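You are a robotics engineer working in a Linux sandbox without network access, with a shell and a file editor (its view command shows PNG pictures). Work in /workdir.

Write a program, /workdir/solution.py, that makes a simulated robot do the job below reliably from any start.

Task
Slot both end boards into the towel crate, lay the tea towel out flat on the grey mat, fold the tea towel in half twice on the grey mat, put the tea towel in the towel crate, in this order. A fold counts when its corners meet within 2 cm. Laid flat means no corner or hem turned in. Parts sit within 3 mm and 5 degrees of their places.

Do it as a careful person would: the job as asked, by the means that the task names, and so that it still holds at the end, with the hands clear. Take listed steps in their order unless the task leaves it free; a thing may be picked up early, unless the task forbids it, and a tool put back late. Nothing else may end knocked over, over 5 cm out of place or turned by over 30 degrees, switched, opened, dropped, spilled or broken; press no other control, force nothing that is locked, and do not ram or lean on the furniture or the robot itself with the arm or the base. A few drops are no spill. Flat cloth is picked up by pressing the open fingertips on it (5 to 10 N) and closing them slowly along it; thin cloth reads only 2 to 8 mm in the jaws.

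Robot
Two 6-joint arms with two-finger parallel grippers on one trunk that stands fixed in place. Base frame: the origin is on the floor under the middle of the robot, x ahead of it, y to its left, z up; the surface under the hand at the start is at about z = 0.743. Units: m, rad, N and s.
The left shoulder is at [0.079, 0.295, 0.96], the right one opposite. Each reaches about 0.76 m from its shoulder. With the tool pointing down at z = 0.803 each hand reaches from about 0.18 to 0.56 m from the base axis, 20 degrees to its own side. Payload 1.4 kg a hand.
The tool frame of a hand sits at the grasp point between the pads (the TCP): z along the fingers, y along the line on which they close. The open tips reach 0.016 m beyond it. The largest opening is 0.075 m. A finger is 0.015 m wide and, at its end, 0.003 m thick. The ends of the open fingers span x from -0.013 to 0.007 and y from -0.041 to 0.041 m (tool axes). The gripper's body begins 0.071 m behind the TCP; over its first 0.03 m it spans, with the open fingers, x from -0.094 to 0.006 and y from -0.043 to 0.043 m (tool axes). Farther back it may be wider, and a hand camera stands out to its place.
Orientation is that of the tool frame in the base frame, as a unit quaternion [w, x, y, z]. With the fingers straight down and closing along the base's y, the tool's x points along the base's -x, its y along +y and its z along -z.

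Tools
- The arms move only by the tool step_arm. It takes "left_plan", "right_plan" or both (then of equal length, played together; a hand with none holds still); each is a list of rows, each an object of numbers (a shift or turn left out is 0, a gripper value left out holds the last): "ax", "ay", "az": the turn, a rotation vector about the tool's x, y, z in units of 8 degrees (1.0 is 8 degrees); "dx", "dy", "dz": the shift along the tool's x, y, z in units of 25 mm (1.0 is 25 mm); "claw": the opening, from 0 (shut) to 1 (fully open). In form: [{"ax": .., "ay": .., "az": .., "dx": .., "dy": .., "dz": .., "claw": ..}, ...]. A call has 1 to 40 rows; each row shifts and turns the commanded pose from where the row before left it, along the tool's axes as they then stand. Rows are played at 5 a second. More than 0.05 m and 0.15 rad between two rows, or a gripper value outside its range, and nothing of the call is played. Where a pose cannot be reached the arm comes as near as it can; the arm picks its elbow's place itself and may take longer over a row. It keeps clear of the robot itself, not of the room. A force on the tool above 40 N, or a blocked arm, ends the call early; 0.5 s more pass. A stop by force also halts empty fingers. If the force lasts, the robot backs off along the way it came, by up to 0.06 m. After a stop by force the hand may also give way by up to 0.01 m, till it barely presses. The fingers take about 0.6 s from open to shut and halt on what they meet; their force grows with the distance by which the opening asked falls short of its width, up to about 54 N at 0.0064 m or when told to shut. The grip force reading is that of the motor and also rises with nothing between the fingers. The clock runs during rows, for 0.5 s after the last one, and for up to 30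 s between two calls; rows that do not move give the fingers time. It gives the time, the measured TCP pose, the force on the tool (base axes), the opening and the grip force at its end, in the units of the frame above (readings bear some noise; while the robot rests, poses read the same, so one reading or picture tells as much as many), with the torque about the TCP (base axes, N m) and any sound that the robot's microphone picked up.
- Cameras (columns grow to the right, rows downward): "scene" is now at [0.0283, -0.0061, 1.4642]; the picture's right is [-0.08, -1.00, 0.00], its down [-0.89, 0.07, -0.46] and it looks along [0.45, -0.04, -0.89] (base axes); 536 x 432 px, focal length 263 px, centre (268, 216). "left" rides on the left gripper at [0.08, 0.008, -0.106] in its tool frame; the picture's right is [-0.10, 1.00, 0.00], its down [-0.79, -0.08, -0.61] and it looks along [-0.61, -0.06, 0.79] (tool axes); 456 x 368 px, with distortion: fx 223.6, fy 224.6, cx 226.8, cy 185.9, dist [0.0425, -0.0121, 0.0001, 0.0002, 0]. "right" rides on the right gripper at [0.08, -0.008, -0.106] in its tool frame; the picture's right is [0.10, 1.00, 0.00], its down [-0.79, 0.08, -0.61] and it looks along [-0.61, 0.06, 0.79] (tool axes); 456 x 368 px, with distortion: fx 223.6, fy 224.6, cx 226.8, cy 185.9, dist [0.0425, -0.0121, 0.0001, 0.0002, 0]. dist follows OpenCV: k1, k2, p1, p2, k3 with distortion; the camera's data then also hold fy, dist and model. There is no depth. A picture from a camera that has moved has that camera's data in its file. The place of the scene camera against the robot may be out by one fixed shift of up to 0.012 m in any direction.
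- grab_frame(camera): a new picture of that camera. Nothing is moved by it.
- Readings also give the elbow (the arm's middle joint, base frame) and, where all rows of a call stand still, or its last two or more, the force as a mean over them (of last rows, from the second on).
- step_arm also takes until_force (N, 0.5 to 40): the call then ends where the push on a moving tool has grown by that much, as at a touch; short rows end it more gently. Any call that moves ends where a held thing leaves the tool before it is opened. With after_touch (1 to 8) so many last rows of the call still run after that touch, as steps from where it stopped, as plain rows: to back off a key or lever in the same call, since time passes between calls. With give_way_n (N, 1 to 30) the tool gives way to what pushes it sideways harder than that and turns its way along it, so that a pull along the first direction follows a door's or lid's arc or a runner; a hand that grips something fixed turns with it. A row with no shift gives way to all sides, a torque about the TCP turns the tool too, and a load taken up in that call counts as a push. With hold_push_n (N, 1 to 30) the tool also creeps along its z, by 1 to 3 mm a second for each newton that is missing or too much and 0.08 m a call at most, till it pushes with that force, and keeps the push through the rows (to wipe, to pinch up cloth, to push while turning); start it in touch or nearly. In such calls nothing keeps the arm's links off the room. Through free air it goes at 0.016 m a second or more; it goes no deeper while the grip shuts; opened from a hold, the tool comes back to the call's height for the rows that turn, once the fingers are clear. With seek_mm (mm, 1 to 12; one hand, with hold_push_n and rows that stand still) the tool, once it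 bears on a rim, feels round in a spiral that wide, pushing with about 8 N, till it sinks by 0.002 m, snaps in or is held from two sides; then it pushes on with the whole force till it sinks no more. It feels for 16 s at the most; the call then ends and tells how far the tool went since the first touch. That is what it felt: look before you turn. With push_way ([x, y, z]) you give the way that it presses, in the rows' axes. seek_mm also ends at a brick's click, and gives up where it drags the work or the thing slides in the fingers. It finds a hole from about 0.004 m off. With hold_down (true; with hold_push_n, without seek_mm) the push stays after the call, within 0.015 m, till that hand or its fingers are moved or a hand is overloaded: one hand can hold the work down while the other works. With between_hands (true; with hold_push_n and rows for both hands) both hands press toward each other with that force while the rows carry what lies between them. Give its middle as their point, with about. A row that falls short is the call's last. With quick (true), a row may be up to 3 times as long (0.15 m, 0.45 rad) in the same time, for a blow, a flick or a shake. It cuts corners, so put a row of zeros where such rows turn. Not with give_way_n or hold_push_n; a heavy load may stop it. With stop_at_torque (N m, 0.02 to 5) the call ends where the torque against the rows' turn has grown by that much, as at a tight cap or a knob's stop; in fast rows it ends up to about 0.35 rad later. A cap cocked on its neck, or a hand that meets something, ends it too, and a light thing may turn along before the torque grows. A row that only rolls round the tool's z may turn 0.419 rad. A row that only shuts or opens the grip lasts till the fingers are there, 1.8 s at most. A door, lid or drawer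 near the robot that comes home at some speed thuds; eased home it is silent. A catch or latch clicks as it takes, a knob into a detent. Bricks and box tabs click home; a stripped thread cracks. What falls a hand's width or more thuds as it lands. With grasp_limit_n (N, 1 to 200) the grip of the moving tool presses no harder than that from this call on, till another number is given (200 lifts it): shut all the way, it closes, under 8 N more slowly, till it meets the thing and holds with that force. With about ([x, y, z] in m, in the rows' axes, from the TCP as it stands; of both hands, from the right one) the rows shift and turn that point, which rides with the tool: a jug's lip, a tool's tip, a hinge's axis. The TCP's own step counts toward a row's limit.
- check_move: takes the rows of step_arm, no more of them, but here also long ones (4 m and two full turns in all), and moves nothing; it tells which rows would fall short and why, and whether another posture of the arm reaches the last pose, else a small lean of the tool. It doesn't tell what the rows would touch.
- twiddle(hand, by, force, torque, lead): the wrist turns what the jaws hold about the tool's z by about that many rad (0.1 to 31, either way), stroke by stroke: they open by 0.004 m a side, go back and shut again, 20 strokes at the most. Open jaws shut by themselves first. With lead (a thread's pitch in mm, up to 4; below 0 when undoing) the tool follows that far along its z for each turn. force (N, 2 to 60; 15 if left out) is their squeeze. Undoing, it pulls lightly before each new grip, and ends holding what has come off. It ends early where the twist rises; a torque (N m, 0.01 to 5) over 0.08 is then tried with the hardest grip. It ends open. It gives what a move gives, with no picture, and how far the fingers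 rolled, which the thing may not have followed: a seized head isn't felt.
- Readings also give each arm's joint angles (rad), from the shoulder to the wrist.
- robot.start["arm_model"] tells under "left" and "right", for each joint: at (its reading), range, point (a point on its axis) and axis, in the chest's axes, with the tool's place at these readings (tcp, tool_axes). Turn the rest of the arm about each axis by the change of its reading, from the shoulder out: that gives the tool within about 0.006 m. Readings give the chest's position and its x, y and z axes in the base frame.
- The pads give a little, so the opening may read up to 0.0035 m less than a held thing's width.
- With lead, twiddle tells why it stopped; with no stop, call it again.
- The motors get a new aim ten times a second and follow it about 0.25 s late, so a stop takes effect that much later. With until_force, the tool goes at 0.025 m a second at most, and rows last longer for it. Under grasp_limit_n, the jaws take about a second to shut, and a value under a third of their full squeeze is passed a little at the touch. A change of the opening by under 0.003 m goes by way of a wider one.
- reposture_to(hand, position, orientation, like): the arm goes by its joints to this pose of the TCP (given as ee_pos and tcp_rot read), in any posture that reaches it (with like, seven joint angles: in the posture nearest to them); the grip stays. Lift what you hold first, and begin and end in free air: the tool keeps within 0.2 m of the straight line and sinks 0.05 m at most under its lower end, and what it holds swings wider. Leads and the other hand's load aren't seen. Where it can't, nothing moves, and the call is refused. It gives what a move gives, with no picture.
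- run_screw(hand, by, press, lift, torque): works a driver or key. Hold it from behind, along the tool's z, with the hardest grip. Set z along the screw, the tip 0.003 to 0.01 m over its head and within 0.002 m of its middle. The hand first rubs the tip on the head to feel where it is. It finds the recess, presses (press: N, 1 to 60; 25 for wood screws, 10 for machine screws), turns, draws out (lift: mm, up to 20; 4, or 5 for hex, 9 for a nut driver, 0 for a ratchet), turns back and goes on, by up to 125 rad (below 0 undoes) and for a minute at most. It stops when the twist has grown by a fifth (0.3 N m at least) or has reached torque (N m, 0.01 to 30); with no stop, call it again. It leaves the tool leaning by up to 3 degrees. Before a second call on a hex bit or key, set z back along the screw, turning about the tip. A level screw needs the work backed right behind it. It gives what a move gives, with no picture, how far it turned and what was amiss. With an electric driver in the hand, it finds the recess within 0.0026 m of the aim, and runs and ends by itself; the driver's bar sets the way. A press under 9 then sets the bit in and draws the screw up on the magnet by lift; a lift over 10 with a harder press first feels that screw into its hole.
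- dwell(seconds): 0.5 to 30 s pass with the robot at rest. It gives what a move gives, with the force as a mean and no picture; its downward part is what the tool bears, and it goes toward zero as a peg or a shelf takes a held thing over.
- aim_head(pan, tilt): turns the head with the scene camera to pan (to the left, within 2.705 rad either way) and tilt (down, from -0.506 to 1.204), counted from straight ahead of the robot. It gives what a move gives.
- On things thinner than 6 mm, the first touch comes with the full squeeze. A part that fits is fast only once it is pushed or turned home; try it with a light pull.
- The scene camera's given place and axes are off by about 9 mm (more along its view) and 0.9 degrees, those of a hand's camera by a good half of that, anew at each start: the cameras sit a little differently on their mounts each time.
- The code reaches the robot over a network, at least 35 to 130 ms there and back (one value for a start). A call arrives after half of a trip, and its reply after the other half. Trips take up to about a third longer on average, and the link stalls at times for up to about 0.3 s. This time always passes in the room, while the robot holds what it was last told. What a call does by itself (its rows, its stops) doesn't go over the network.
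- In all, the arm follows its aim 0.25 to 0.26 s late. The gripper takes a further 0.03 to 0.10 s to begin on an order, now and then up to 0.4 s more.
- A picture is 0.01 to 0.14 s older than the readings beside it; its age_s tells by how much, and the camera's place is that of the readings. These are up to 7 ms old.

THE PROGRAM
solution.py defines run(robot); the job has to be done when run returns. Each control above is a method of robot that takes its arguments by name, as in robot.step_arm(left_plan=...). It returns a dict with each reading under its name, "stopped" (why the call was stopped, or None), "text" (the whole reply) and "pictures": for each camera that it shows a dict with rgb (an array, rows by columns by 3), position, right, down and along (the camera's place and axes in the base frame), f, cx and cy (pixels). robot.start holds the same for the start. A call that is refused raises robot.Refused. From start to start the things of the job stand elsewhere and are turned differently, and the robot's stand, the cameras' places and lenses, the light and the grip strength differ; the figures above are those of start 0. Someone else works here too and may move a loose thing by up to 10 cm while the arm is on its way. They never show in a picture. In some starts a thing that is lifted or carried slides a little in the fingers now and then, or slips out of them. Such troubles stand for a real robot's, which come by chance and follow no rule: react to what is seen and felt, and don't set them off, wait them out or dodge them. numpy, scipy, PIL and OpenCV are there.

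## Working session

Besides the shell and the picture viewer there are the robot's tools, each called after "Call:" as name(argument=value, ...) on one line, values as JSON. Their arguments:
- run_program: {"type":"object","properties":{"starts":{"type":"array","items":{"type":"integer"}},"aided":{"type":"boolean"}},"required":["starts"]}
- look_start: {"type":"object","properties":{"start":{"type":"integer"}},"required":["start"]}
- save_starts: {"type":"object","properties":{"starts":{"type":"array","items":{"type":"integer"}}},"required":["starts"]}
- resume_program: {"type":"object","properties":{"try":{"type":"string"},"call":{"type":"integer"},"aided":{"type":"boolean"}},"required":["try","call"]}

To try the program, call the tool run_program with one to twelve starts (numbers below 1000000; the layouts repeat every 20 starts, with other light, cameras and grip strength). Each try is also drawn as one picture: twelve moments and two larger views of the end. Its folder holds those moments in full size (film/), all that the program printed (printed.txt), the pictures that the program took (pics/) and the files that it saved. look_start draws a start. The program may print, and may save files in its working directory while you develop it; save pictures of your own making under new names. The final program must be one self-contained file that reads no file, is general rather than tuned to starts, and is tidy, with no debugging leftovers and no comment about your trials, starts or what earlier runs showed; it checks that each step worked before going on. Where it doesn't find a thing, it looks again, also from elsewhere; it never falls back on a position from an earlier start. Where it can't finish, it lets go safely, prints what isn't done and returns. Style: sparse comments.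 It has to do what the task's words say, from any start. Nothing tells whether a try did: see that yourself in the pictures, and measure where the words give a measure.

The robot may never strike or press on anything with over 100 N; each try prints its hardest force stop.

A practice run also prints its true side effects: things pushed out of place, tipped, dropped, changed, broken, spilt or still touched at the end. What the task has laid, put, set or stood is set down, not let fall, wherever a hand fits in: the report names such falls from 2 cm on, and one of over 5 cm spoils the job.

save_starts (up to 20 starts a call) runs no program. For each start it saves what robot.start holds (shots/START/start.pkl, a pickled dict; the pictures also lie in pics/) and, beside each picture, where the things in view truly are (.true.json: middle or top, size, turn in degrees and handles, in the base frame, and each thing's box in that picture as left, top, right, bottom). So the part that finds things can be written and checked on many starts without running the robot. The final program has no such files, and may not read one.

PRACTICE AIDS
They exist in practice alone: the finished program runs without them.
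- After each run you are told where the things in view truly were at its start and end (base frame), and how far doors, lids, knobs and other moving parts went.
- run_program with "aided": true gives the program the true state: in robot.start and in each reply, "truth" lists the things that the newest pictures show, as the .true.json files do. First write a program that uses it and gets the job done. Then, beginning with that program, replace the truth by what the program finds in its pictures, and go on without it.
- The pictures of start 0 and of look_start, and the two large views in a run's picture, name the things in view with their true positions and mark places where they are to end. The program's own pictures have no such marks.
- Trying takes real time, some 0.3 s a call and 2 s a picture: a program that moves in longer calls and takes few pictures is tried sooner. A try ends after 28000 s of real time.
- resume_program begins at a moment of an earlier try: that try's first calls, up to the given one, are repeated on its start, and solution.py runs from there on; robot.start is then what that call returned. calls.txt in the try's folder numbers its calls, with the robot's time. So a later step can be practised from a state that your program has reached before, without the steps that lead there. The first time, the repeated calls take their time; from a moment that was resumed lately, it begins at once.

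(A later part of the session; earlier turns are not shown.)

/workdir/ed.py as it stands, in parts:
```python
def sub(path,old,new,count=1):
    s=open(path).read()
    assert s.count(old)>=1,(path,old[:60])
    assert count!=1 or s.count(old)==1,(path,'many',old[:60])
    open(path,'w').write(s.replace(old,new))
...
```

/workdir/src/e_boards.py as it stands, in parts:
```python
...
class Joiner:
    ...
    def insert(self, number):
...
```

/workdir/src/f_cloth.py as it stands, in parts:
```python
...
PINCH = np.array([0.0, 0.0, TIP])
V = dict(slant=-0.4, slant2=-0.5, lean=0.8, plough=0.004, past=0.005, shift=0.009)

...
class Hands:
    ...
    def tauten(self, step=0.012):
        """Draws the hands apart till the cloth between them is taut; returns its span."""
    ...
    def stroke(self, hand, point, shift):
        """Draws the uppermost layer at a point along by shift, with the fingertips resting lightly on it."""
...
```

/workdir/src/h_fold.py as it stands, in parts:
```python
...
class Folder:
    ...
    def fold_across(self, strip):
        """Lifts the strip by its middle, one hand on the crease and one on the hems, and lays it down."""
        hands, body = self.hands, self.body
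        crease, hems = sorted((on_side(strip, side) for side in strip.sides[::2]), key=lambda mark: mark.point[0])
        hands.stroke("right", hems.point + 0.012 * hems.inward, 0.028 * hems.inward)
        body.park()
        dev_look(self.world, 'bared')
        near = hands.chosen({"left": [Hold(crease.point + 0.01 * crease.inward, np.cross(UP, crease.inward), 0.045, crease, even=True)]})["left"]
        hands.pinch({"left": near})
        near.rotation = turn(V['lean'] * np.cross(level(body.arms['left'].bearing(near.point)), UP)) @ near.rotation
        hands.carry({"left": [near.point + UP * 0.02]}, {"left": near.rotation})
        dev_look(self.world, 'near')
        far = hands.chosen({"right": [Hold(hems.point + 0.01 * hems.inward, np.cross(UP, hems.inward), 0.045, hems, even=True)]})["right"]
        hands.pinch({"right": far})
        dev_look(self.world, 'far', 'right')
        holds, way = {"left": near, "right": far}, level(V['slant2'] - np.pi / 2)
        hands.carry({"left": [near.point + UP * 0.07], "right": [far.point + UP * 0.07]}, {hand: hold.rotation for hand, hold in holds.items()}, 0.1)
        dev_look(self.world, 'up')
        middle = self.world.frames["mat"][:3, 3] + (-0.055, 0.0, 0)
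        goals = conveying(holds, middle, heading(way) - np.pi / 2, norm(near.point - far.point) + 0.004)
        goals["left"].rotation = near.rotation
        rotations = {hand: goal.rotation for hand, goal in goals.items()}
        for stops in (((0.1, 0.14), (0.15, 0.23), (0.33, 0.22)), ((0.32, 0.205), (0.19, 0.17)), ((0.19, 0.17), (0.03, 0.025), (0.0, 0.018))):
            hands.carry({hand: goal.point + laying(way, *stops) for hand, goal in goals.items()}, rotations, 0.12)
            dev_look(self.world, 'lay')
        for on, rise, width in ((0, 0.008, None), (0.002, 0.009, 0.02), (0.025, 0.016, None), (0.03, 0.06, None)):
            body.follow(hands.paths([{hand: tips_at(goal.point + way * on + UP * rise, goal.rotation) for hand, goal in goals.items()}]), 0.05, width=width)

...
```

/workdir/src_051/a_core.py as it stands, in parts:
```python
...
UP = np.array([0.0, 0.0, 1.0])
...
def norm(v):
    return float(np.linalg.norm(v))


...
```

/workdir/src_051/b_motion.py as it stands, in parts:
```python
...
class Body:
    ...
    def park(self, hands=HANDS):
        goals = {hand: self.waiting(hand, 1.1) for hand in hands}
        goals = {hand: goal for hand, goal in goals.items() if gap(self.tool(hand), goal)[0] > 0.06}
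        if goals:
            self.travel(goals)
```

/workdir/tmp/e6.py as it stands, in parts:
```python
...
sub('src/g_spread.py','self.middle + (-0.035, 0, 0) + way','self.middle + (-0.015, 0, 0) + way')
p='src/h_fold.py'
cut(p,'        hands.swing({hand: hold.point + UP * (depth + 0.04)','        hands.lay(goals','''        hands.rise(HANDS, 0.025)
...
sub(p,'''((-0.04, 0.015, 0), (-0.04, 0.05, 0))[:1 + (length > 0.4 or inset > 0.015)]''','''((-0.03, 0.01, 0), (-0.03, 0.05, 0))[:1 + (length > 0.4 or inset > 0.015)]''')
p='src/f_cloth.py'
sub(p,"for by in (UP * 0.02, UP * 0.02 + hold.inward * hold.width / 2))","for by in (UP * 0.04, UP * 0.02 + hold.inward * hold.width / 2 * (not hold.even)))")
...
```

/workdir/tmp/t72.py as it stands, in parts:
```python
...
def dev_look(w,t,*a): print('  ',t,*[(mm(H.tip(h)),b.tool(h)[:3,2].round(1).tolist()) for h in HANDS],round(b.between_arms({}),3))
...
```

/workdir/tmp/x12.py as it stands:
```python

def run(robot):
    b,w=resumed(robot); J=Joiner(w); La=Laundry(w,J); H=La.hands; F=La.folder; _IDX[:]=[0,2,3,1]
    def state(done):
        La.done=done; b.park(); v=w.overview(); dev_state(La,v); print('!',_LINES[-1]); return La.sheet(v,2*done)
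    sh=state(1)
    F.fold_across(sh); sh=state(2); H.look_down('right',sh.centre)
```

```bash
cd /workdir && cat src/e_outline.py src/g_spread.py
```

```text
# ---------------------------------------------------------------- seeing the towel

CLOTH_Z = MAT_Z + 0.002
STRIPE = 0.034
PLACES = np.array([(1, 1), (-1, 1), (-1, -1), (1, -1)])


class Corner:
    """A corner of the towel's outline, with the way along its middle into the cloth."""

    def __init__(self, point, inward, quality):
        self.point, self.inward, self.quality = point, inward, quality


class Outline:
    """The towel in a chart: its area, its rim and those corners at which two hems meet."""

    def __init__(self, chart):
        self.chart, rgb = chart, chart.rgb
        red = reddish(rgb) & chart.seen
        warmth = rgb[..., 0] / (rgb[..., 2] + 1)
        light = ((rgb[..., 0] > 145) & (warmth > 0.87) | (rgb[..., 0] > 70) & (warmth > 1.02)) & ~wooden(rgb)
        mask = (red | light) & chart.seen & morph(red, cv2.MORPH_DILATE, 0.034 / chart.step)
        mask = ndimage.binary_fill_holes(morph(mask, cv2.MORPH_CLOSE, 0.005 / chart.step))
        labels, count = ndimage.label(morph(mask, cv2.MORPH_OPEN, 1))
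        stripes = ndimage.sum(red, labels, np.arange(count + 1)) * chart.step ** 2
        self.mask = (labels > 0) & (stripes > max(1e-4, 0.05 * stripes[1:].max(initial=0)))[labels]
        self.points = chart.points[self.mask]
        self.area = len(self.points) * chart.step ** 2
        self.clear = ~morph(np.pad(~chart.seen[1:-1, 1:-1], 1, constant_values=True), cv2.MORPH_DILATE, 3)
        self.loops = [loop[:, 0, ::-1] for loop in cv2.findContours(self.mask.astype(np.uint8), cv2.RETR_EXTERNAL, cv2.CHAIN_APPROX_NONE)[0]]
        self.rim = chart.point(np.concatenate([np.zeros((0, 2)), *(loop[self.clear[tuple(loop.T)]] for loop in self.loops)]))
        self.redness = np.log((rgb[..., 0] + 4) / (rgb[..., 1] + 4))
        self.corners = [corner for loop in self.loops for corner in self.corners_of(loop)]

    def weave(self, point, radius):
        """The direction of the stripes round a point, times four, as a complex number that is 1 long where they agree."""
        offsets = (self.points - point)[:, :2]
        near = np.linalg.norm(offsets, axis=1) < radius
        if near.sum() < 20:
            return 0j
        redness = self.redness[self.mask][near]
        angles = np.linspace(0, np.pi, 24, endpoint=False)
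        waves = np.exp(2j * np.pi / STRIPE * offsets[near] @ np.array([np.cos(angles), np.sin(angles)]))
        power = np.abs((redness - redness.mean()) @ waves) ** 4 + 1e-12
        return power @ np.exp(4j * angles) / power.sum()

    def edge(self, point, inward, reach=0.04):
        """The rim near a point, as met by one who comes along inward."""
        offsets = self.points - point
        near = (np.abs(offsets @ np.cross(UP, inward)) < 0.012) & (np.abs(offsets @ inward) < reach)
        if not near.any():
            raise Failed("the towel is no longer where it was seen")
        return Corner(point + inward * (offsets[near] @ inward).min(), inward, 0.0)

    def corner_toward(self, inward):
        """The outmost corner as met by one who comes along inward; a mere point of the rim has no quality."""
        if not len(self.points):
            raise Failed("the towel is not to be seen")
        outmost = Corner(self.points[(self.points @ inward).argmin()], inward, 0.0)
        found = [corner for corner in self.corners if corner.inward @ inward > 0.8 and norm(corner.point - outmost.point) < 0.04]
        return max([outmost, *found], key=lambda corner: corner.quality)

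    def corners_of(self, loop):
        points = ndimage.gaussian_filter1d(self.chart.point(loop), 1.0, axis=0, mode="wrap")
        run = np.r_[0, np.cumsum(np.linalg.norm(np.diff(points, axis=0), axis=1))]
        even = np.searchsorted(run, np.arange(0, run[-1], 0.002))
        points, clear = points[even], self.clear[tuple(loop[even].T)]
        if len(points) < 60:
            return
        ahead, behind = np.roll(points, -12, 0) - points, points - np.roll(points, 12, 0)
        bend = -np.arctan2(np.cross(behind, ahead)[:, 2], (behind * ahead).sum(1)) * np.sign(cv2.contourArea(np.float32(loop[:, ::-1]), True))
        for index in np.nonzero((bend > 0.9) & (bend == ndimage.maximum_filter1d(bend, 21, mode="wrap")))[0]:
            if not clear[np.arange(index - 14, index + 15) % len(points)].all():
                continue
            sides = [(index + way * np.arange(4, 22)) % len(points) for way in (1, -1)]
            sides = [points[side[clear[side]]] for side in sides]
            ways = [np.linalg.svd(side - side.mean(0))[2][0] for side in sides]
            ways = [way * np.sign(way @ (side[-1] - side[0])) for way, side in zip(ways, sides)]
            if abs(ways[0] @ ways[1]) > 0.5:
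                continue
            along = np.linalg.lstsq(np.c_[ways[0], -ways[1]], sides[1].mean(0) - sides[0].mean(0), rcond=None)[0][0]
            tip, inward = sides[0].mean(0) + along * ways[0], unit(ways[0] + ways[1])
            weave = self.weave(tip + 0.035 * inward, 0.048)
            twist = abs(np.angle(-weave * np.exp(-4j * heading(inward)))) / 4
            faults = np.array([ways[0] @ ways[1] / 0.35, twist / 0.2, norm(tip - points[index]) / 0.012, max(0.45 - abs(weave), 0) / 0.3])
            quality = float(np.exp(-faults @ faults))
            if quality > 0.1:
                yield Corner(tip, inward, quality)


class Sheet:
    """An outline taken as a rectangle: its corners in turn, the first two on a long side."""

    def __init__(self, outline):
        if not len(outline.points):
            raise Failed("the towel is not to be seen")
        self.outline, self.centre = outline, outline.points.mean(0)
        box = cv2.boxPoints(cv2.minAreaRect(np.float32(outline.points[:, :2])))
        box = np.roll(box, int(norm(box[1] - box[0]) < norm(box[2] - box[1])), 0)
        self.corners = [outline.corner_toward(at(unit(unit(before - point) + unit(after - point)), 0))
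                        for before, point, after in zip(np.roll(box, 1, 0), box, np.roll(box, -1, 0))]
        self.sides = list(zip(self.corners, self.corners[1:] + self.corners[:1]))
        self.lengths = np.array([norm(a.point - b.point) for a, b in self.sides]).reshape(2, 2)
        self.share = outline.area / TOWEL.prod()
        self.square = min(corner.quality for corner in self.corners)
        along = unit(self.corners[1].point - self.corners[0].point + self.corners[2].point - self.corners[3].point)
        self.axes = np.array([along, np.cross(along, UP)]) * np.sign(along[1] + 1e-9)

    def corner(self, place):
        """The corner on the left (1) or right (-1), and on the far (1) or near (-1) side."""
        return max(self.corners, key=lambda corner: corner.point @ (place @ self.axes))

    def dent(self):
        """How far the rim lies, at the most, inside the full towel as fitted to the corners."""
        corners = np.array([self.corner(place).point for place in PLACES])
        spin = np.angle((corners[:, :2] @ (1, 1j)) @ ((PLACES * TOWEL) @ (-1j, 1)))
        offsets = (self.outline.rim - corners.mean(0)) @ np.array([level(spin + np.pi / 2), level(spin)]).T
        return (TOWEL / 2 - np.abs(offsets)).min(1).max()

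    def measures(self, size, slack):
        return (np.abs(self.lengths - size) < slack).all() and abs(self.outline.area / np.prod(size) - 1.05) < 0.22

    def breadth(self, side):
        """The mean width near the left (1) or right (-1) end."""
        depths = (self.corner(np.array([side, 1])).point - self.outline.points) @ self.axes[0] * side
        return (np.abs(depths - 0.09) < 0.04).sum() * self.outline.chart.step ** 2 / 0.08


class Pattern:
    """Where the stripes run on the flat towel: by them the top layer of a pile is told from those below."""

    STEP, PATCH, REACH = 0.001, 0.046, (-0.008, 0.05)

    def __init__(self, sheet):
        outline, waves = sheet.outline, 0
        for place in PLACES:
            corner = sheet.corner(place).point
            hems = np.array([unit(sheet.corner(place * flip).point - corner) for flip in ((-1, 1), (1, -1))])
            depths = (outline.points - corner) @ np.linalg.pinv(hems)
            near = (np.abs(depths - 0.005 - STRIPE) < STRIPE).all(1)
            redness = outline.redness[outline.mask][near]
            waves = waves + (redness - redness.sum() / max(near.sum(), 1)) @ np.exp(2j * np.pi / STRIPE * place * (TOWEL / 2 - depths[near] + 0.002))
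        self.phases = np.angle(waves)

    def find(self, sheet, place, spot, facing=1):
        """Where a spot of the towel (in halves of its size) lies on top at that corner of a pile, and how well it matches."""
        outline, start = sheet.outline, sheet.corner(place).point
        spots = spot * TOWEL / 2 - facing * np.outer(np.arange(0.004, self.PATCH, self.STEP), place)
        stripes = np.maximum(np.cos(2 * np.pi / STRIPE * spots - self.phases), -0.2)
        patch = np.float32(stripes[:, :1] + stripes[:, 1] + 0.7 * stripes[:, :1] * stripes[:, 1])
        depths = np.arange(self.REACH[0], self.REACH[1] + self.PATCH, self.STEP)
        grid, found = np.stack(np.meshgrid(depths, depths, indexing="ij"), -1), []
        for twists in itertools.product((0, -0.1, 0.1, -0.2, 0.2), repeat=2):
            inward = np.array([-side * turn(UP * twist) @ axis for side, twist, axis in zip(place, twists, sheet.axes)])
            cells = outline.chart.cell(start + (grid + 0.004) @ inward)
            scores = cv2.matchTemplate(sample(np.float32(outline.redness), cells[..., ::-1]), patch, cv2.TM_CCOEFF_NORMED)
            merits = scores - 5 * grid[:len(scores), :len(scores)].sum(-1) - 0.6 * np.square(twists).sum()
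            for cell in np.argwhere(scores == ndimage.maximum_filter(scores, 21)):
                found.append((merits[tuple(cell)], start + grid[tuple(cell)] @ inward, scores[tuple(cell)]))
        return max(found, key=lambda match: match[0])[1:]


# ---------------------------------------------------------------- laying the towel out

def corner_holds(corner, askew=0.0, width=0.042):
    """Holds that pinch a corner along its middle or, at the cost of askew, along either hem."""
    holds = []
    for side in (-1, 0, 1):
        inward = level(heading(corner.inward) + side * np.pi / 4)
        aside = level(heading(corner.inward) - side * np.pi / 4) * (0.012 if side else 0.003)
        holds.append(Hold(corner.point + inward * (0.008 + width) + aside, inward, width, corner, askew * abs(side)))
    return holds


def rough_holds(outline, rim_point):
    """Wide holds just inside a point of the rim, or on a corner there."""
    near = outline.points[np.linalg.norm(outline.points - rim_point, axis=1) < 0.06]
    mark = Corner(rim_point, unit(near.mean(0) - rim_point), 0.0)
    ways = [level(heading(mark.inward) + turned) for turned in np.arange(-2, 2) * np.pi / 4]
    holds = [Hold(rim_point + (0.024 + 0.01 * way @ mark.inward) * mark.inward + 0.03 * way, way, 0.06, mark, 1.3 - 0.3 * way @ mark.inward)
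             for way in ways]
    for corner in outline.corners:
        if corner.quality > 0.4 and norm(corner.point - rim_point) < 0.04:
            holds += corner_holds(corner)
    return holds


class Spreader:
    """Opens the towel by hanging it from ever better holds and drawing it over the mat."""

    def __init__(self, hands):
        self.hands, self.world, self.body = hands, hands.world, hands.body
        self.middle = self.world.frames["mat"][:3, 3] + (0, 0.005, 0)
        self.chance = np.random.default_rng(0)
        self.ways, self.shares = [], []

    def take_anywhere(self, outline):
        """Pinches the clearest corner, or else a place that sticks out far."""
        centre, best = outline.points.mean(0), (None, np.inf)
        places = [(corner.point, 6 * corner.quality) for corner in outline.corners if corner.quality > 0.45]
        places += [(outline.rim[(outline.rim @ level(angle)).argmax()], 0.0) for angle in np.arange(8) * np.pi / 4]
        for point, worth in places:
            hand = HANDS[int(point[1] < 0)]
            holds, cost = self.hands.choose({hand: rough_holds(outline, point)})
            cost += 2 * abs(norm((point - self.body.arms[hand].base)[:2]) - 0.4) - 40 * min(norm(point - centre), 0.13) - worth + self.chance.random()
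            best = min(best, (holds, cost), key=lambda option: option[1])
        if best[0] is None:
            raise Failed("the towel is out of reach")
        self.hands.pinch(best[0])
        return next(iter(best[0]))

    def take_outmost(self, hand, outline, angle):
        """Pinches the towel where it reaches farthest toward a heading, or near there."""
        for turned in (0, 0.5, -0.5, 1, -1):
            holds, _ = self.hands.choose({hand: rough_holds(outline, outline.rim[(outline.rim @ level(angle + turned)).argmax()])})
            if holds:
                return self.hands.pinch(holds)
        raise Failed("the towel is out of reach")

    def hang(self, hand):
        """How far the towel hangs down from a hand."""
        view = self.world.overview()
        eye, tip = view.pose[:3, 3], self.hands.tip(hand)
        lowest = self.hands.outline(view).points[:, 0].min(initial=1.0)
        length = tip[2] - eye[2] + (eye[2] - CLOTH_Z) * (tip[0] - eye[0]) / (lowest - eye[0])
        note('hang', length, mm(tip[2] - towel_truth(self.world)[0][:, 2]))
        return length

    def trail(self, hand):
        """Hangs the towel from one hand and draws it over the mat; the other hand takes the corner that trails."""
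        hands, side, y = self.hands, SIDE[hand], self.middle[1]
        start = hands.tip(hand)
        hands.carry({hand: [at(start, max(start[2], 0.9)), (0.45, (start[1] + y + side * 0.2) / 2, 1.13), (0.46, y + side * 0.1, 1.27),
                            (0.46, y - side * 0.06, 1.25)]}, {hand: downward(-side * 0.7)}, 0.22)
        scale = np.clip(self.hang(hand) / 0.5, 0.6, 1)
        line = ((0.46, -0.06, 0.507), (0.46, 0.09, 0.447), (0.44, 0.26, 0.327), (0.42, 0.39, 0.177))
        hands.carry({hand: [(x, y + side * scale * aside, MAT_Z + scale * rise) for x, aside, rise in line]}, {hand: downward()}, 0.17)
        for _ in range(3):
            outline, tip = hands.outline(), hands.tip(hand)
            short = side * y - (side * outline.rim[:, 1]).min()
            if short < 0.0 or abs(tip[1]) > 0.5:
                break
            hands.carry({hand: [tip + (0, side * (short + 0.04), 0)]}, {hand: downward()}, 0.12)
        self.take_outmost(OTHER[hand], outline, -side * np.pi / 2)

    def drape(self):
        """Hangs the towel taut between both hands and lays it over the mat toward the robot; returns its span."""
        hands, (x, y, _) = self.hands, self.middle
        half = max(hands.span() / 2 - 0.003, 0.08)
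        hands.swing({hand: np.array([x + 0.04, y + SIDE[hand] * half, 1.1]) for hand in HANDS}, dict.fromkeys(HANDS, downward()))
        span = hands.tauten()
        goals = {hand: Hold((x - 0.135, y + 0.01 + SIDE[hand] * min(span, 0.46) / 2), level(0), 0) for hand in HANDS}
        for goal in goals.values():
            goal.rotation = downward()
        hands.lay(goals, skimming(level(np.pi), TOWEL[1] - 0.03, 0.09, 0.04))
        return span

    def neighbour(self, outline):
        """The hand that is to change its hold, and its corner: the end of a long hem that runs on top to the other hand."""
        options = []
        for hand, corner in itertools.product(HANDS, outline.corners):
            hem = at(self.hands.tip(OTHER[hand]), CLOTH_Z) - corner.point
            if hem[0] < -0.09 and norm(hem) > 0.33:
                inside = np.cross(UP, unit(hem)) * np.sign(np.cross(hem, corner.inward)[2])
                weave = outline.weave(corner.point + hem / 2 + 0.045 * inside, 0.055)
                options.append(((weave * np.exp(-4j * heading(hem))).real + 0.5 * corner.quality, hand, corner))
        note('neighbours', [(round(a, 2), h, mm(c.point[:2]), round(c.quality, 2)) for a, h, c in options])
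        return max(options, key=lambda option: option[0], default=(0, None, None))[1:]

    def open_up(self, outline):
        """One try to get from any heap, by way of two opposite corners, to a towel that lies about open."""
        hands, self.ways, self.shares = self.hands, [True], []
        self.trail(self.take_anywhere(outline))
        if self.drape() > 0.39:
            outline = hands.outline()
            hand, corner = self.neighbour(outline)
            if hand and outline.area < 0.75 * TOWEL.prod():
                hands.let_go([hand])
                hands.pinch(hands.chosen({hand: rough_holds(outline, corner.point)}))
                self.drape()
        hands.let_go(HANDS)

    def hem_holds(self, sheet, hem):
        """The best holds of both hands on the ends of a hem, and their cost."""
        options = [self.hands.choose({hand: corner_holds(corner, 1.5) if corner.quality > 0.2 else rough_holds(sheet.outline, corner.point)
                                      for hand, corner in zip(HANDS, ends)})
                   for ends in (hem, hem[::-1]) if unit(ends[1].point - ends[0].point)[1] < 0.3]
        return min(options, key=lambda option: option[1])

    def relay(self, sheet):
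        """Takes a long hem by its corners and lays the towel down anew, toward the robot or, more smoothly, away from it."""
        hands, options = self.hands, []
        for hem in sheet.sides[::2]:
            holds, cost = self.hem_holds(sheet, hem)
            if holds:
                left, right = (holds[hand].mark.point for hand in HANDS)
                toward, quality = bool(np.cross(left - right, UP) @ (sheet.centre - left) > 0), min(corner.quality for corner in hem)
                repeats = len(list(itertools.takewhile(lambda way: way == toward, reversed(self.ways))))
                options.append((0.3 * cost - quality - (quality > 0.3 and not toward) + 0.9 * repeats + 0.3 * self.chance.random(), toward, holds))
        if not options:
            return self.open_up(sheet.outline)
        _, toward, holds = min(options, key=lambda option: option[0])
        note('relay', toward)
        self.ways.append(toward)
        hands.pinch(holds)
        hands.rise(HANDS, 0.025)
        way = level(np.pi * toward)
        goals = conveying(holds, self.middle + (0, 0.01, 0) + way * 0.15, np.pi / 2, hands.tauten(0.006))
        goals = hands.choose({hand: [goal] for hand, goal in goals.items()})[0] or goals
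        hands.lay(goals, skimming(way, TOWEL[1] - 0.015, 0.14 if toward else 0.075))
        hands.unpinch(goals)

    def improve(self, sheet):
        """Lays a towel that is mostly open anew, as long as that leads anywhere; else begins from one corner."""
        self.shares.append(sheet.share)
        stuck = len(self.shares) > 9 or len(self.shares) > 4 and max(self.shares[-3:]) < 0.88
        if not stuck and (sheet.share > 0.62 or sheet.lengths.max() > 0.4 and sheet.square > 0.1):
            self.relay(sheet)
        else:
            self.open_up(sheet.outline)

    def put_down(self):
        """Lays whatever is held on the mat and lets go."""
        hands = self.hands
        held = [hand for hand in HANDS if hands.holds(hand)]
        if len(held) == 1 and hands.tip(held[0])[2] > 0.8:
            hand = held[0]
            hands.let_go([OTHER[hand]])
            self.body.park([OTHER[hand]])
            line = np.linspace((0.45, self.middle[1] - SIDE[hand] * 0.06, 1.05), (0.42, self.middle[1] + SIDE[hand] * 0.12, 0.77), 4)
            hands.carry({hand: [at(hands.tip(hand), max(hands.tip(hand)[2], 0.95)), *line]}, {hand: downward()})
        elif held and max(hands.tip(hand)[2] for hand in held) > 0.8:
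            self.drape()
        hands.let_go(HANDS)
```

```bash
cd /workdir && cat src/b_motion.py; cat runs/057_start1/out.txt; cat allp.sh tmp/looks.py cr.py mkres; ls runs/057_start1/pics
```

```text
# ---------------------------------------------------------------- motion

OPENING = 0.075
EMPTY = 0.0008
CRUISE = 0.92
ROW_KEYS = ("dx", "dy", "dz", "ax", "ay", "az")
ROW_UNITS = np.repeat([0.025, np.radians(8)], 3)


class Halted(Failed):
    """A move ended before its last row."""


def row_between(a, b):
    step = inverse(a) @ b
    return dict(zip(ROW_KEYS, (np.r_[step[:3, 3], turn_vector(step[:3, :3])] / ROW_UNITS).round(5).tolist()))


def row_step(row):
    values = ROW_UNITS * [row.get(key, 0.0) for key in ROW_KEYS]
    return pose(values[:3], turn(values[3:]))


def subdivided(tracks, longest):
    """Puts in rows wherever a step of a hand shifts or turns farther than one row may."""
    finer = {hand: track[:1] for hand, track in tracks.items()}
    for legs in zip(*(zip(track, track[1:]) for track in tracks.values())):
        count = int(max(max(gap(a[0], b[0]) / longest) for a, b in legs)) + 1
        for track, ((a, _), (b, width)) in zip(finer.values(), legs):
            track += [(blend(a, b, part / count), width) for part in range(1, count + 1)]
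    return finer


def paced(paths, speed, spin):
    """Resamples the hands' paths together into one pose a row."""
    legs = max(map(len, paths.values())) - 1
    paths = {hand: path + path[-1:] * (legs + 1 - len(path)) for hand, path in paths.items()}
    seconds = [max(max(np.divide(gap(*path[leg:leg + 2]), (speed, spin))) for path in paths.values()) + 1e-6 for leg in range(legs)]
    clock = np.r_[0, np.cumsum(seconds)]
    places = np.interp(np.linspace(0, clock[-1], int(5 * clock[-1]) + 2)[1:], clock, np.arange(legs + 1)).clip(0, legs - 1e-9)
    return {hand: [blend(*path[int(place):int(place) + 2], place % 1) for place in places] for hand, path in paths.items()}


class Body:
    """The robot, moved through true poses in the base frame."""

    def __init__(self, robot):
        self.robot = robot
        self.state = robot.start
        chest = pose(self.state["chest position"], np.array(self.state["chest axes"]).T)
        self.arms = {hand: Arm(robot.start["arm_model"][hand], chest) for hand in HANDS}
        self.drift = {hand: Drift(arm) for hand, arm in self.arms.items()}
        self.command = {hand: self.told(hand) for hand in HANDS}

    def told(self, hand):
        w, x, y, z = self.state[hand + "_tcp_rot"]
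        return pose(self.state[hand + "_ee_pos"], Rotation.from_quat([x, y, z, w]).as_matrix())

    def tool(self, hand):
        return self.drift[hand].true(self.told(hand))

    def aim(self, hand):
        return self.drift[hand].true(self.command[hand])

    def width(self, hand):
        return self.state[hand + "_grip_width"]

    def grips(self, hand):
        return self.width(hand) > EMPTY and (self.width(hand) < 0.01 or self.state[hand + "_grip_force"] > 3)

    def force(self, hand):
        return np.array(self.state[hand + "_wrist_force"])

    def look(self, camera):
        return View(self.robot.grab_frame(camera=camera)["pictures"][camera])

    def play(self, rows, **options):
        """Plays rows of step_arm and returns why they ended early, if they did."""
        try:
            self.state = self.robot.step_arm(**{hand + "_plan": plan for hand, plan in rows.items()}, **options)
        except self.robot.Refused as refusal:
            raise Failed(f"a move was refused: {refusal}") from refusal
        reason = self.state["stopped"] or next((f"{key}: {self.state[key]}" for key in self.state if "out of reach" in key), None)
        for hand, plan in rows.items():
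            self.command[hand] = self.told(hand) if reason else np.linalg.multi_dot([self.command[hand], *map(row_step, plan)])
        return reason

    def jaws(self, widths, **options):
        self.play({hand: [{"claw": width / OPENING}, {}] for hand, width in widths.items()}, **options)

    def step(self, tracks, **options):
        """Plays one row for each pose and opening (None keeps it) of the hands' tracks."""
        tracks = {hand: [(self.arms[hand].nearest(self.drift[hand].told(tool)), width) for tool, width in track] for hand, track in tracks.items()}
        longest = np.array([0.048, 0.145]) * (3 if options.get("quick") else 1)
        while any(tracks.values()):
            tracks = subdivided({hand: [(self.command[hand], None), *track] for hand, track in tracks.items()}, longest)
            rows = {hand: [row_between(last, told) | ({} if width is None else {"claw": float(np.clip(width / OPENING, 0, 1))})
                           for (last, _), (told, width) in zip(track, track[1:41])] for hand, track in tracks.items()}
            holding = [hand for hand in HANDS if self.grips(hand)]
            reason = self.play(rows, **options)
            if reason and ("left the tool" not in reason or any(self.width(hand) < EMPTY for hand in holding)):
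                raise Halted(reason)
            played = int(re.search(r"\d+", f"{reason} 40")[0])
            tracks = {hand: track[1 + max(played, 1):] for hand, track in tracks.items()}

    def follow(self, paths, speed=0.2, spin=0.6, width=None, **options):
        """Leads the hands together through their lists of poses."""
        paths = paced({hand: [self.aim(hand), *path] for hand, path in paths.items()}, speed, spin)
        widths = width if isinstance(width, dict) else dict.fromkeys(paths, width)
        self.step({hand: [(tool, widths[hand]) for tool in path] for hand, path in paths.items()}, **options)

    def move(self, hand, *path, **options):
        self.follow({hand: path}, **options)

    def sink(self, hand, push):
        """How far below a surface the command must lie for the soft arm to push with that force."""
        return 0.003 + 0.0042 * push * norm((self.told(hand)[:3, 3] - self.arms[hand].base)[:2])

    def astray(self, hand):
        """How far, sideways, the hand has come to rest from its command."""
        return at((self.told(hand) - self.command[hand])[:3, 3], 0.0)

    def room(self, hand, tool):
        return self.arms[hand].room(self.drift[hand].told(tool))

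    def off_trunk(self, hand, tool, width=0.0):
        return self.arms[hand].off_trunk(self.drift[hand].told(tool), width)

    def in_reach(self, hand, goal, about=(0, 0, 0)):
        """The pose, leaned about a point of the tool as far as the arm's reach or the trunk demands."""
        arm, point = self.arms[hand], apply(goal, about)
        swing = np.cross(level(arm.bearing(point)), UP)
        found = []
        for lean in np.radians([*range(0, -27 * int(point[0] < 0.35), -3), *range(0, 110, 2)]):
            rotation = turn(lean * swing) @ goal[:3, :3]
            leaned = pose(point - rotation @ about, rotation)
            if arm.room(leaned) > 0 and self.room(hand, leaned) > 0.08:
                found.append((self.off_trunk(hand, leaned, self.width(hand)), leaned))
                if found[-1][0] > 0.01 or len(found) > 9:
                    break
        if not found:
            raise Failed(f"the {hand} hand cannot reach {point.round(2)}")
        return max(found, key=lambda option: option[0])[1]

    def risen(self, hand, tool):
        return self.in_reach(hand, shifted(tool, UP * (CRUISE - tool[2, 3]))) if tool[2, 3] < CRUISE else tool

    def waiting(self, hand, swivel=0.0):
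        angle = SIDE[hand] * swivel
        return pose(at(self.arms[hand].base + 0.29 * level(angle), 0.97), downward(angle))

    def route(self, hand, *stops):
        """Joint-wise from stop to stop, kept at the cruising height."""
        arm = self.arms[hand]
        joints = [arm.joints(stop) for stop in stops]
        between = [arm.forward(q) for a, b in zip(joints, joints[1:]) for q in np.linspace(a, b, 12 // (len(stops) - 1) + 1)[1:]]
        return [self.risen(hand, tool) if tool[2, 3] < CRUISE - 0.01 else tool for tool in between]

    def between_arms(self, paths):
        """The least gap between the arms along paths of equal length."""
        return float(apart(*(np.array([self.arms[hand].balls(tool, self.width(hand)) for tool in paths.get(hand, [self.tool(hand)])])
                             for hand in HANDS)).min())

    def clearance(self, paths):
        trunk = min(self.off_trunk(hand, tool, self.width(hand)) for hand, path in paths.items() for tool in path)
        return min(trunk, self.between_arms(paths) - 0.008)

    def aloft(self, tools):
        """Poses at the cruising height over these, moved aside where the arms would meet there."""
        for aside in (0.0, 0.03, 0.06, 0.09):
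            risen = {hand: self.risen(hand, shifted(tool, (0, SIDE[hand] * aside, 0))) for hand, tool in tools.items()}
            if self.between_arms({hand: [tool] for hand, tool in risen.items()}) > 0.04:
                break
        return risen

    def travel(self, goals, width=None, speed=0.22):
        """Up, across and down to the goals, by the first way that keeps the arms clear."""
        starts, ends = self.aloft({hand: self.aim(hand) for hand in goals}), self.aloft(goals)
        enough = min(0.015, self.clearance({hand: [starts[hand], ends[hand]] for hand in goals}) - 0.004)
        ways = []
        for detours, late in itertools.product(((), HANDS[:1], HANDS[1:], HANDS), (None, *HANDS)):
            paths = {}
            for hand in goals:
                route = self.route(hand, starts[hand], *[self.waiting(hand)] * (hand in detours), ends[hand])
                paths[hand] = [starts[hand]] * 8 + route if hand == late else [starts[hand]] + route + route[-1:] * 7
            ways.append((self.clearance(paths), paths))
            if ways[-1][0] > enough:
                break
        room, paths = max(ways, key=lambda way: way[0])
        if room < enough - 0.02:
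            raise Failed("the arms have no clear way")
        self.follow({hand: path + [goals[hand]] for hand, path in paths.items()}, speed=speed, spin=0.68, width=width)

    def park(self, hands=HANDS):
        goals = {hand: self.waiting(hand, 1.1) for hand in hands}
        goals = {hand: goal for hand, goal in goals.items() if gap(self.tool(hand), goal)[0] > 0.06}
        if goals:
            self.travel(goals)
[2 533s] STATE 1 0.52 [439, 444, 156, 163] lt,rt,rb-lb [[-10, -5], [-430, 12], [-434, 4]] gaps [11, 9, 434]
! [2 533s] STATE 1 0.52 [439, 444, 156, 163] lt,rt,rb-lb [[-10, -5], [-430, 12], [-434, 4]] gaps [11, 9, 434]
[7 542s] stroke right [449, -51] [-25, 12] [-25, 14, 0] 45 [4.1, 1.3, 3.2]
[10 548s] bared [[528, 131, 760], [536, 136, 763], [369, -249, 745], [360, -249, 744]] 0.49
[14 564s] pinch {'left': ([317, 5], 65, 0.045, 0.0, 'c0:242', 0.0014)}
[16 565s] near [[513, 129, 761], [521, 135, 764], [356, -235, 745], [350, -242, 744]] 0.48
[21 578s] pinch {'right': ([435, -44], -116, 0.045, 0.0, 'c0:181', 0.0027)}
[22 578s] far [[514, 119, 761], [522, 124, 764], [372, -225, 745], [367, -231, 744]] 0.46
[24 580s] up [[507, 106, 760], [514, 111, 762], [383, -207, 745], [378, -215, 744]] 0.42
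[26 584s] lay [[627, 202, 773], [610, 215, 771], [594, 179, 770], [608, 189, 760]] 0.08
[28 586s] lay [[597, 147, 758], [580, 174, 744], [561, 141, 744], [583, 159, 744]] 0.13
[30 589s] lay [[557, 73, 758], [536, 99, 747], [528, 87, 744], [543, 87, 744]] 0.25
[36 599s] STATE 2 0.24 [224, 215, 122, 155] lt,rt,rb-lb [[-8, 26], [-6, -8], [-1, 6]] gaps [27, 15, 34]
! [36 599s] STATE 2 0.24 [224, 215, 122, 155] lt,rt,rb-lb [[-8, 26], [-6, -8], [-1, 6]] gaps [27, 15, 34]
#!/bin/bash
# allp.sh cols scale run [from [to]]
I=$(awk -v a=${4:-0} -v b=${5:-99999} 'BEGIN{}{print}' /dev/null; python3 -c "
import pickle
L=pickle.load(open('runs/$3/log.pkl','rb'))
print(','.join(str(i) for i,(n,k,o) in enumerate(L) if n=='grab_frame' and ${4:-0}<=i<=${5:-99999}))")
./py cr.py $1 $2 $3:$I
# usage: looks.py cols scale tag run...   rectified scene pictures at notes with that tag
from replay import *
import re
load_all(globals()); note=lambda *a:None
ims=[];lab=[]
for run in sys.argv[4:]:
    L,b,w,goto=rebuild(globals(),run)
    for l in open(f'runs/{run}/out.txt'):
        m=re.match(r'\[(\d+) \d+s\] (%s)'%sys.argv[3],l)
        if not m: continue
        i=int(m[1])
        while L[i][0]!='grab_frame' or L[i][1]['camera']!='scene': i-=1
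        v=goto(i); ch=Chart(v,CLOTH_Z,w.frames['mat'][:3,3],(.52,.62),.002)
        ims.append(np.uint8(ch.rgb.clip(0,255))[::-1,::-1].copy()); lab.append(run.split('start')[1]+':'+str(i))
mont(ims,'tmp/v.png',int(sys.argv[1]),float(sys.argv[2]),lab)
# usage: cr.py cols scale run:i,j,k ...  (cropped montage)
from lib import *
ims=[];lab=[]
for a in sys.argv[3:]:
    run,I=a.split(':'); D={p[0]:p for p in pics(getlog(run))}
    for i in map(int,I.split(',')):
        im=D[i][2]['rgb']; ims.append(im[30:280,60:400] if D[i][1]!='scene' else im[90:340,100:440]); lab.append(run.split('start')[1]+':'+str(i))
mont(ims,'tmp/v.png',int(sys.argv[1]),float(sys.argv[2]),lab)
#!/usr/bin/env python3
# usage: mkres tmp/xN.py run:call ...   (embeds the calibrations of those moments)
import sys,pickle,subprocess,numpy as np
def L(x):
    if isinstance(x,dict): return {k:L(v) for k,v in x.items()}
    if isinstance(x,(tuple,list)): return [L(v) for v in x]
    return x.tolist() if isinstance(x,np.ndarray) else x
out=[]
for a in sys.argv[2:]:
    r,n=a.split(':'); n=int(n); C=pickle.load(open(f'runs/{r}/cals.pkl','rb')); log=pickle.load(open(f'runs/{r}/log.pkl','rb'))
    st=[o for _,_,o in log[:n+1] if 'left_ee_pos' in o][-1]
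    out.append((st['time'],L(C[n]),{k:L(v) for k,v in st.items() if k not in('pictures','truth','text','arm_model')}))
open('tmp/_res.py','w').write('\n_RES='+repr(out)+'''
def resumed(robot):
    st=robot.dwell(seconds=.5)
    for k,v in st.items(): robot.start.setdefault(k,v)
    _,c,_=min(_RES,key=lambda r:abs(r[0]-st['time']))
    b=Body(robot); b.state=st; w=World(b); restore(w,c); return b,w
''')
subprocess.run(['./mkall','tmp/_res.py',sys.argv[1]])
320_scene.json
320_scene.png
322_scene.json
322_scene.png
330_scene.json
330_scene.png
332_left.json
332_left.png
336_scene.json
336_scene.png
338_right.json
338_right.png
342_right.json
342_right.png
344_scene.json
344_scene.png
346_scene.json
346_scene.png
348_scene.json
348_scene.png
350_scene.json
350_scene.png
356_scene.json
356_scene.png
358_right.json
358_right.png
```

```bash
cd /workdir && cat runs/053_start1/out.txt runs/054_start1/out.txt runs/055_start1/out.txt runs/056_start1/out.txt | cut -c1-200; cat tmp/t72.py; ./allp.sh 4 1.3 057_start1
```

```text
[2 490s] look 1.03 1.0 [0.6, 0.9, 0.9, 0.7] [433, 439, 307, 310] dent 7
[2 490s] corners [(1, 0.97), (2, 0.95), (6, 0.96), (6, 0.96)]
[2 490s] FLAT 1.0 {'slant': 0.0, 'plough': 0.004, 'past': 0.005, 'shift': 0.009}
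[7 507s] pinch {'left': ([460, 153], -10, 0.045, 0.0, 'c1:133', 0.0027), 'right': ([379, -245], 169, 0.045, 0.0, 'c2:132', 0.0028)}
[12 511s] taut 0.0144 0.4101
[18 527s] STATE 1 0.52 [441, 436, 158, 161] lt,rt,rb-lb [[1, 2], [-432, 6], [-433, 2]] gaps [2, 4, 434]
! [18 527s] STATE 1 0.52 [441, 436, 158, 161] lt,rt,rb-lb [[1, 2], [-432, 6], [-433, 2]] gaps [2, 4, 434]
[23 538s] pinch {'right': ([308, -50], 89, 0.055, 0.0, 'c0:251', 0.0014)}
! 0.0014 (-1,) [ 0.09 -0.   -1.  ]
[25 539s] up [[432, 145, 752], [433, 146, 755], [430, -251, 746], [428, -253, 744]] 0.45
[27 541s] up [[405, 107, 750], [406, 106, 751], [400, -205, 746], [398, -207, 744]] 0.32
[29 542s] up [[352, 38, 744], [355, 37, 745], [337, -104, 745], [335, -104, 744]] 0.12
[31 546s] lay [[349, 124, 744], [343, 159, 744], [332, 89, 746], [324, 91, 744]] 0.13
[33 548s] lay [[349, 124, 744], [343, 158, 744], [332, 89, 745], [324, 91, 744]] 0.19
[35 550s] lay [[337, 92, 746], [333, 93, 746], [324, 81, 744], [321, 89, 744]] 0.21
[39 557s] STATE 2 0.22 [204, 149, 157, 145] lt,rt,rb-lb [[3, -1], [0, -17], [8, -15]] gaps [4, 9, 17]
! [39 557s] STATE 2 0.22 [204, 149, 157, 145] lt,rt,rb-lb [[3, -1], [0, -17], [8, -15]] gaps [4, 9, 17]
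[2 490s] look 1.03 1.0 [0.6, 0.9, 0.9, 0.7] [432, 439, 307, 310] dent 7
[2 490s] corners [(1, 0.97), (2, 0.95), (6, 0.96), (6, 0.96)]
[2 490s] FLAT 1.0 {'slant': -0.2, 'slant2': -0.4, 'lean': 0.8, 'to': -0.55, 'plough': 0.004, 'past': 0.005, 'shift': 0.009}
[7 507s] pinch {'left': ([460, 153], -10, 0.045, 0.0, 'c1:131', 0.0027), 'right': ([379, -245], 169, 0.045, 0.0, 'c2:131', 0.0027)}
[12 511s] taut 0.0146 0.4092
[18 527s] STATE 1 0.52 [439, 437, 159, 167] lt,rt,rb-lb [[18, 9], [-410, 16], [-412, 11]] gaps [20, 5, 429]
! [18 527s] STATE 1 0.52 [439, 437, 159, 167] lt,rt,rb-lb [[18, 9], [-410, 16], [-412, 11]] gaps [20, 5, 429]
[22 542s] pinch {'left': ([311, -22], 78, 0.045, 0.0, 'c0:231', 0.0031)}
CRASH enumerate(stops, 1)]), speed=speed)
                            ^^^^^^^^^^^^^^^^^^^^^^^^^^^^^^^^^^^^^^^^^^^^^^^^^^^^^^^^
  File "solution.py", line 376, in follow
    self.step({hand: [(tool, widths[hand]) for tool in path] for hand, path in paths.items()}, **options)
    ~~~~~~~~~^^^^^^^^^^^^^^^^^^^^^^^^^^^^^^^^^^^^^^^^^^^^^^^^^^^^^^^^^^^^^^^^^^^^^^^^^^^^^^^^^^^^^^^^^^^^
  File "solution.py", line 368, in step
    raise Halted(reason)
<run_path>.Halted: left hand out of reach, approached as far as the arm can: row 4 (row 4: the arm would meet the robot's body; short by 0.002 m and 0.105 rad)

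[2 490s] look 1.03 1.0 [0.6, 0.9, 0.9, 0.7] [432, 439, 307, 310] dent 7
[2 490s] corners [(1, 0.97), (2, 0.95), (6, 0.96), (6, 0.96)]
[2 490s] FLAT 1.0 {'slant': -0.4, 'slant2': -0.5, 'lean': 0.8, 'plough': 0.004, 'past': 0.005, 'shift': 0.009}
[7 507s] pinch {'left': ([460, 154], -10, 0.045, 0.0, 'c1:133', 0.0027), 'right': ([379, -245], 169, 0.045, 0.0, 'c2:131', 0.0027)}
[12 511s] taut 0.0147 0.4103
[18 532s] STATE 1 0.52 [439, 444, 156, 164] lt,rt,rb-lb [[10, 5], [-419, 17], [-423, 9]] gaps [11, 9, 434]
! [18 532s] STATE 1 0.52 [439, 444, 156, 164] lt,rt,rb-lb [[10, 5], [-419, 17], [-423, 9]] gaps [11, 9, 434]
[22 552s] pinch {'left': ([321, 3], 65, 0.045, 0.0, 'c0:242', 0.0028)}
[24 554s] near [[515, 130, 761], [522, 136, 764], [350, -236, 745], [343, -241, 744]] 0.48
[28 561s] gather [1.0, -0.01, -0.003] behind 1 745 0.0699 [-1.0, -0.7, 3.6]
[29 562s] gather [1.0, -0.01, 0.001] behind 0 745 0.0699 [3.3, 1.3, 3.6]
[30 563s] gather [1.0, -0.01, 0.005] behind -1 745 0.07 [4.0, 2.0, 3.8]
[31 564s] gather [1.0, -0.01, 0.009] behind -1 744 0.07 [4.3, 1.9, 3.7]
[32 564s] gather [1.0, -0.01, 0.013] behind -2 744 0.07 [3.8, -0.5, 3.3]
[33 566s] gather [0.765, -0.01, 0.013] behind -2 745 0.0535 [2.4, -0.7, 4.4]
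[34 567s] gather [0.532, -0.01, 0.011] behind 3 744 0.0352 [0.2, -2.8, 2.5]
[35 569s] gather [0.3, -0.01, 0.013] behind 5 745 0.0209 [0.4, -3.5, 3.7]
[36 571s] gather [0.0, 0.02, 0.008] behind -7 755 0.0032 [0.3, -0.2, -0.4]
[37 571s] far [[521, 124, 751], [519, 117, 749], [361, -225, 745], [355, -229, 744]] 0.41
[39 572s] up [[514, 111, 758], [518, 93, 745], [362, -219, 745], [355, -224, 744]] 0.38
[41 574s] taut 0.0122 0.0851
[43 578s] lay [[611, 195, 827], [585, 200, 857], [566, 184, 761], [581, 203, 754]] 0.11
[45 580s] lay [[550, 82, 765], [531, 91, 788], [541, 79, 744], [541, 141, 744]] 0.11
[47 583s] lay [[527, 24, 757], [533, 7, 744], [528, 36, 744], [510, 81, 744]] 0.21
[53 593s] STATE 2 0.21 [194, 166, 128, 174] lt,rt,rb-lb [[-10, 20], [12, -6], [28, -46]] gaps [22, 43, 77]
! [53 593s] STATE 2 0.21 [194, 166, 128, 174] lt,rt,rb-lb [[-10, 20], [12, -6], [28, -46]] gaps [22, 43, 77]
! stopped in row 11 (left hand): the force on the tool passed its limit at 40 N (the readings are from after the stop); the commanded pose is now the measured one
! the towel is out of reach
! left 0.55 4 50 0.004 [[-13, -32, 20], [-21, -32, 24], [7, 19, 0], [6, 19, 0]]
! left 0.7 7 46 0.0031 [[-23, 13, 3], [-31, 5, 8], [0, 4, 0], [1, 3, 0]]
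from fake import *
load_all(globals()); note=lambda *a:None; towel_truth=lambda w:(np.zeros((4,3)),0)
L,b,w,goto,R=fake_world(globals(),sys.argv[1]); m=w.frames['mat'][:3,3]; J=Joiner(w)
for p,s in zip(BOARDS,J.slots()): w.frames[p]=shifted(s,UP*(BOARD[2]/2-SEAT))
La=Laundry(w,J); H,S,F=La.hands,La.spreader,La.folder; H.aim=lambda *a:None; H.tauten=lambda *a:H.span()
fo=lambda c,*a:fake_outline(globals(),w,m[:2]+c,*a)
def dev_look(w,t,*a): print('  ',t,*[(mm(H.tip(h)),b.tool(h)[:3,2].round(1).tolist()) for h in HANDS],round(b.between_arms({}),3))
for V['slant'] in map(float,sys.argv[2:]):
  print(V)
  try:
    b.park(); F.fold(Sheet(fo((0,.01),(.3,.44)))); a=V['slant']; b.park(); F.fold_across(Sheet(fo(-.048*level(a)[:2]+(0,.012),(.154,.44),a)))
  except Failed as e: print('FAILED',e)
```

View /workdir/tmp/v.png

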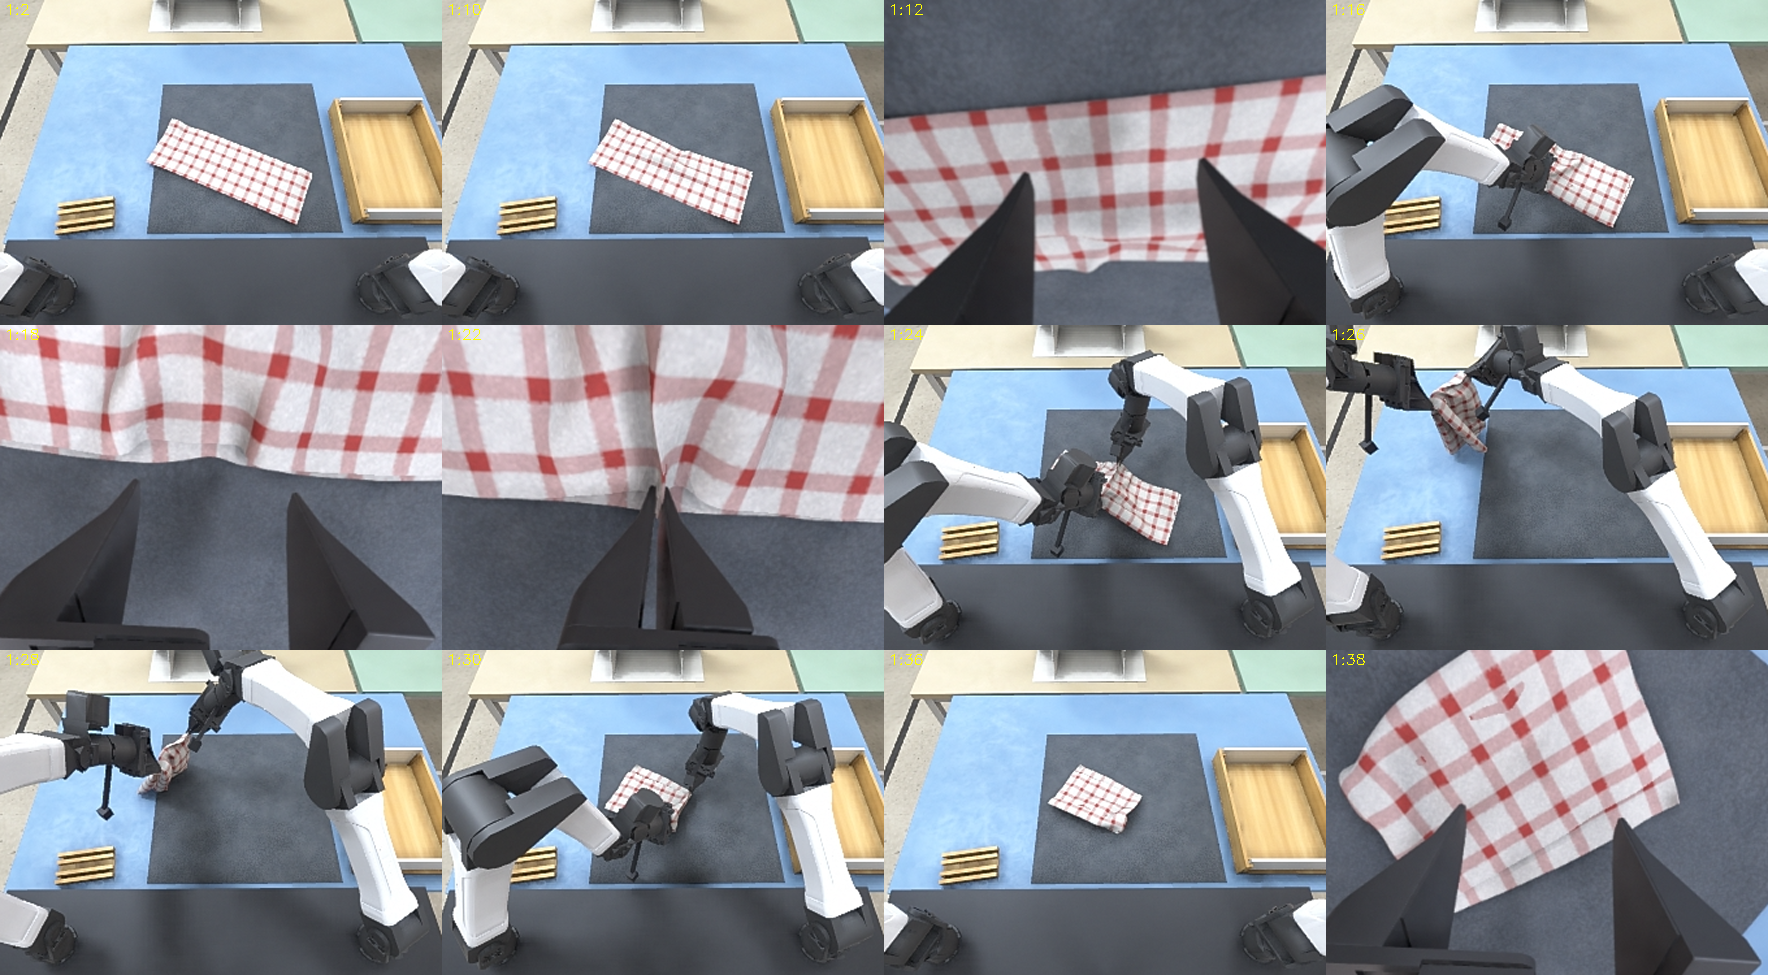

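```bash
cd /workdir && cat > tmp/e.py <<'E'
from ed import *
sub('src/h_fold.py','''        hands.stroke("right", hems.point + 0.012 * hems.inward, 0.028 * hems.inward)
        body.park()
        dev_look(self.world, 'bared')
''','')
sub('src/h_fold.py',"""        dev_look(self.world, 'near')
""",'')
sub('src/h_fold.py',"np.cross(UP, hems.inward), 0.045,","np.cross(UP, hems.inward), V['wide'],")
sub('src/h_fold.py',"""        dev_look(self.world, 'up')
""","""        span = hands.tauten(0.004)
        dev_look(self.world, 'up', 'right')
""")
sub('src/h_fold.py',"norm(near.point - far.point) + 0.004)","span + 0.006)")
sub('src/f_cloth.py',"lean=0.8,","lean=0.8, wide=0.055,")
sub('tmp/x12.py',"[0,2,3,1]","[1,2,3,0]")
E
python3 -c "import sys;sys.path.insert(0,'.');exec(open('tmp/e.py').read())"; ./mkres tmp/x12.py 055_start1:18
```

```text
(no output)
```

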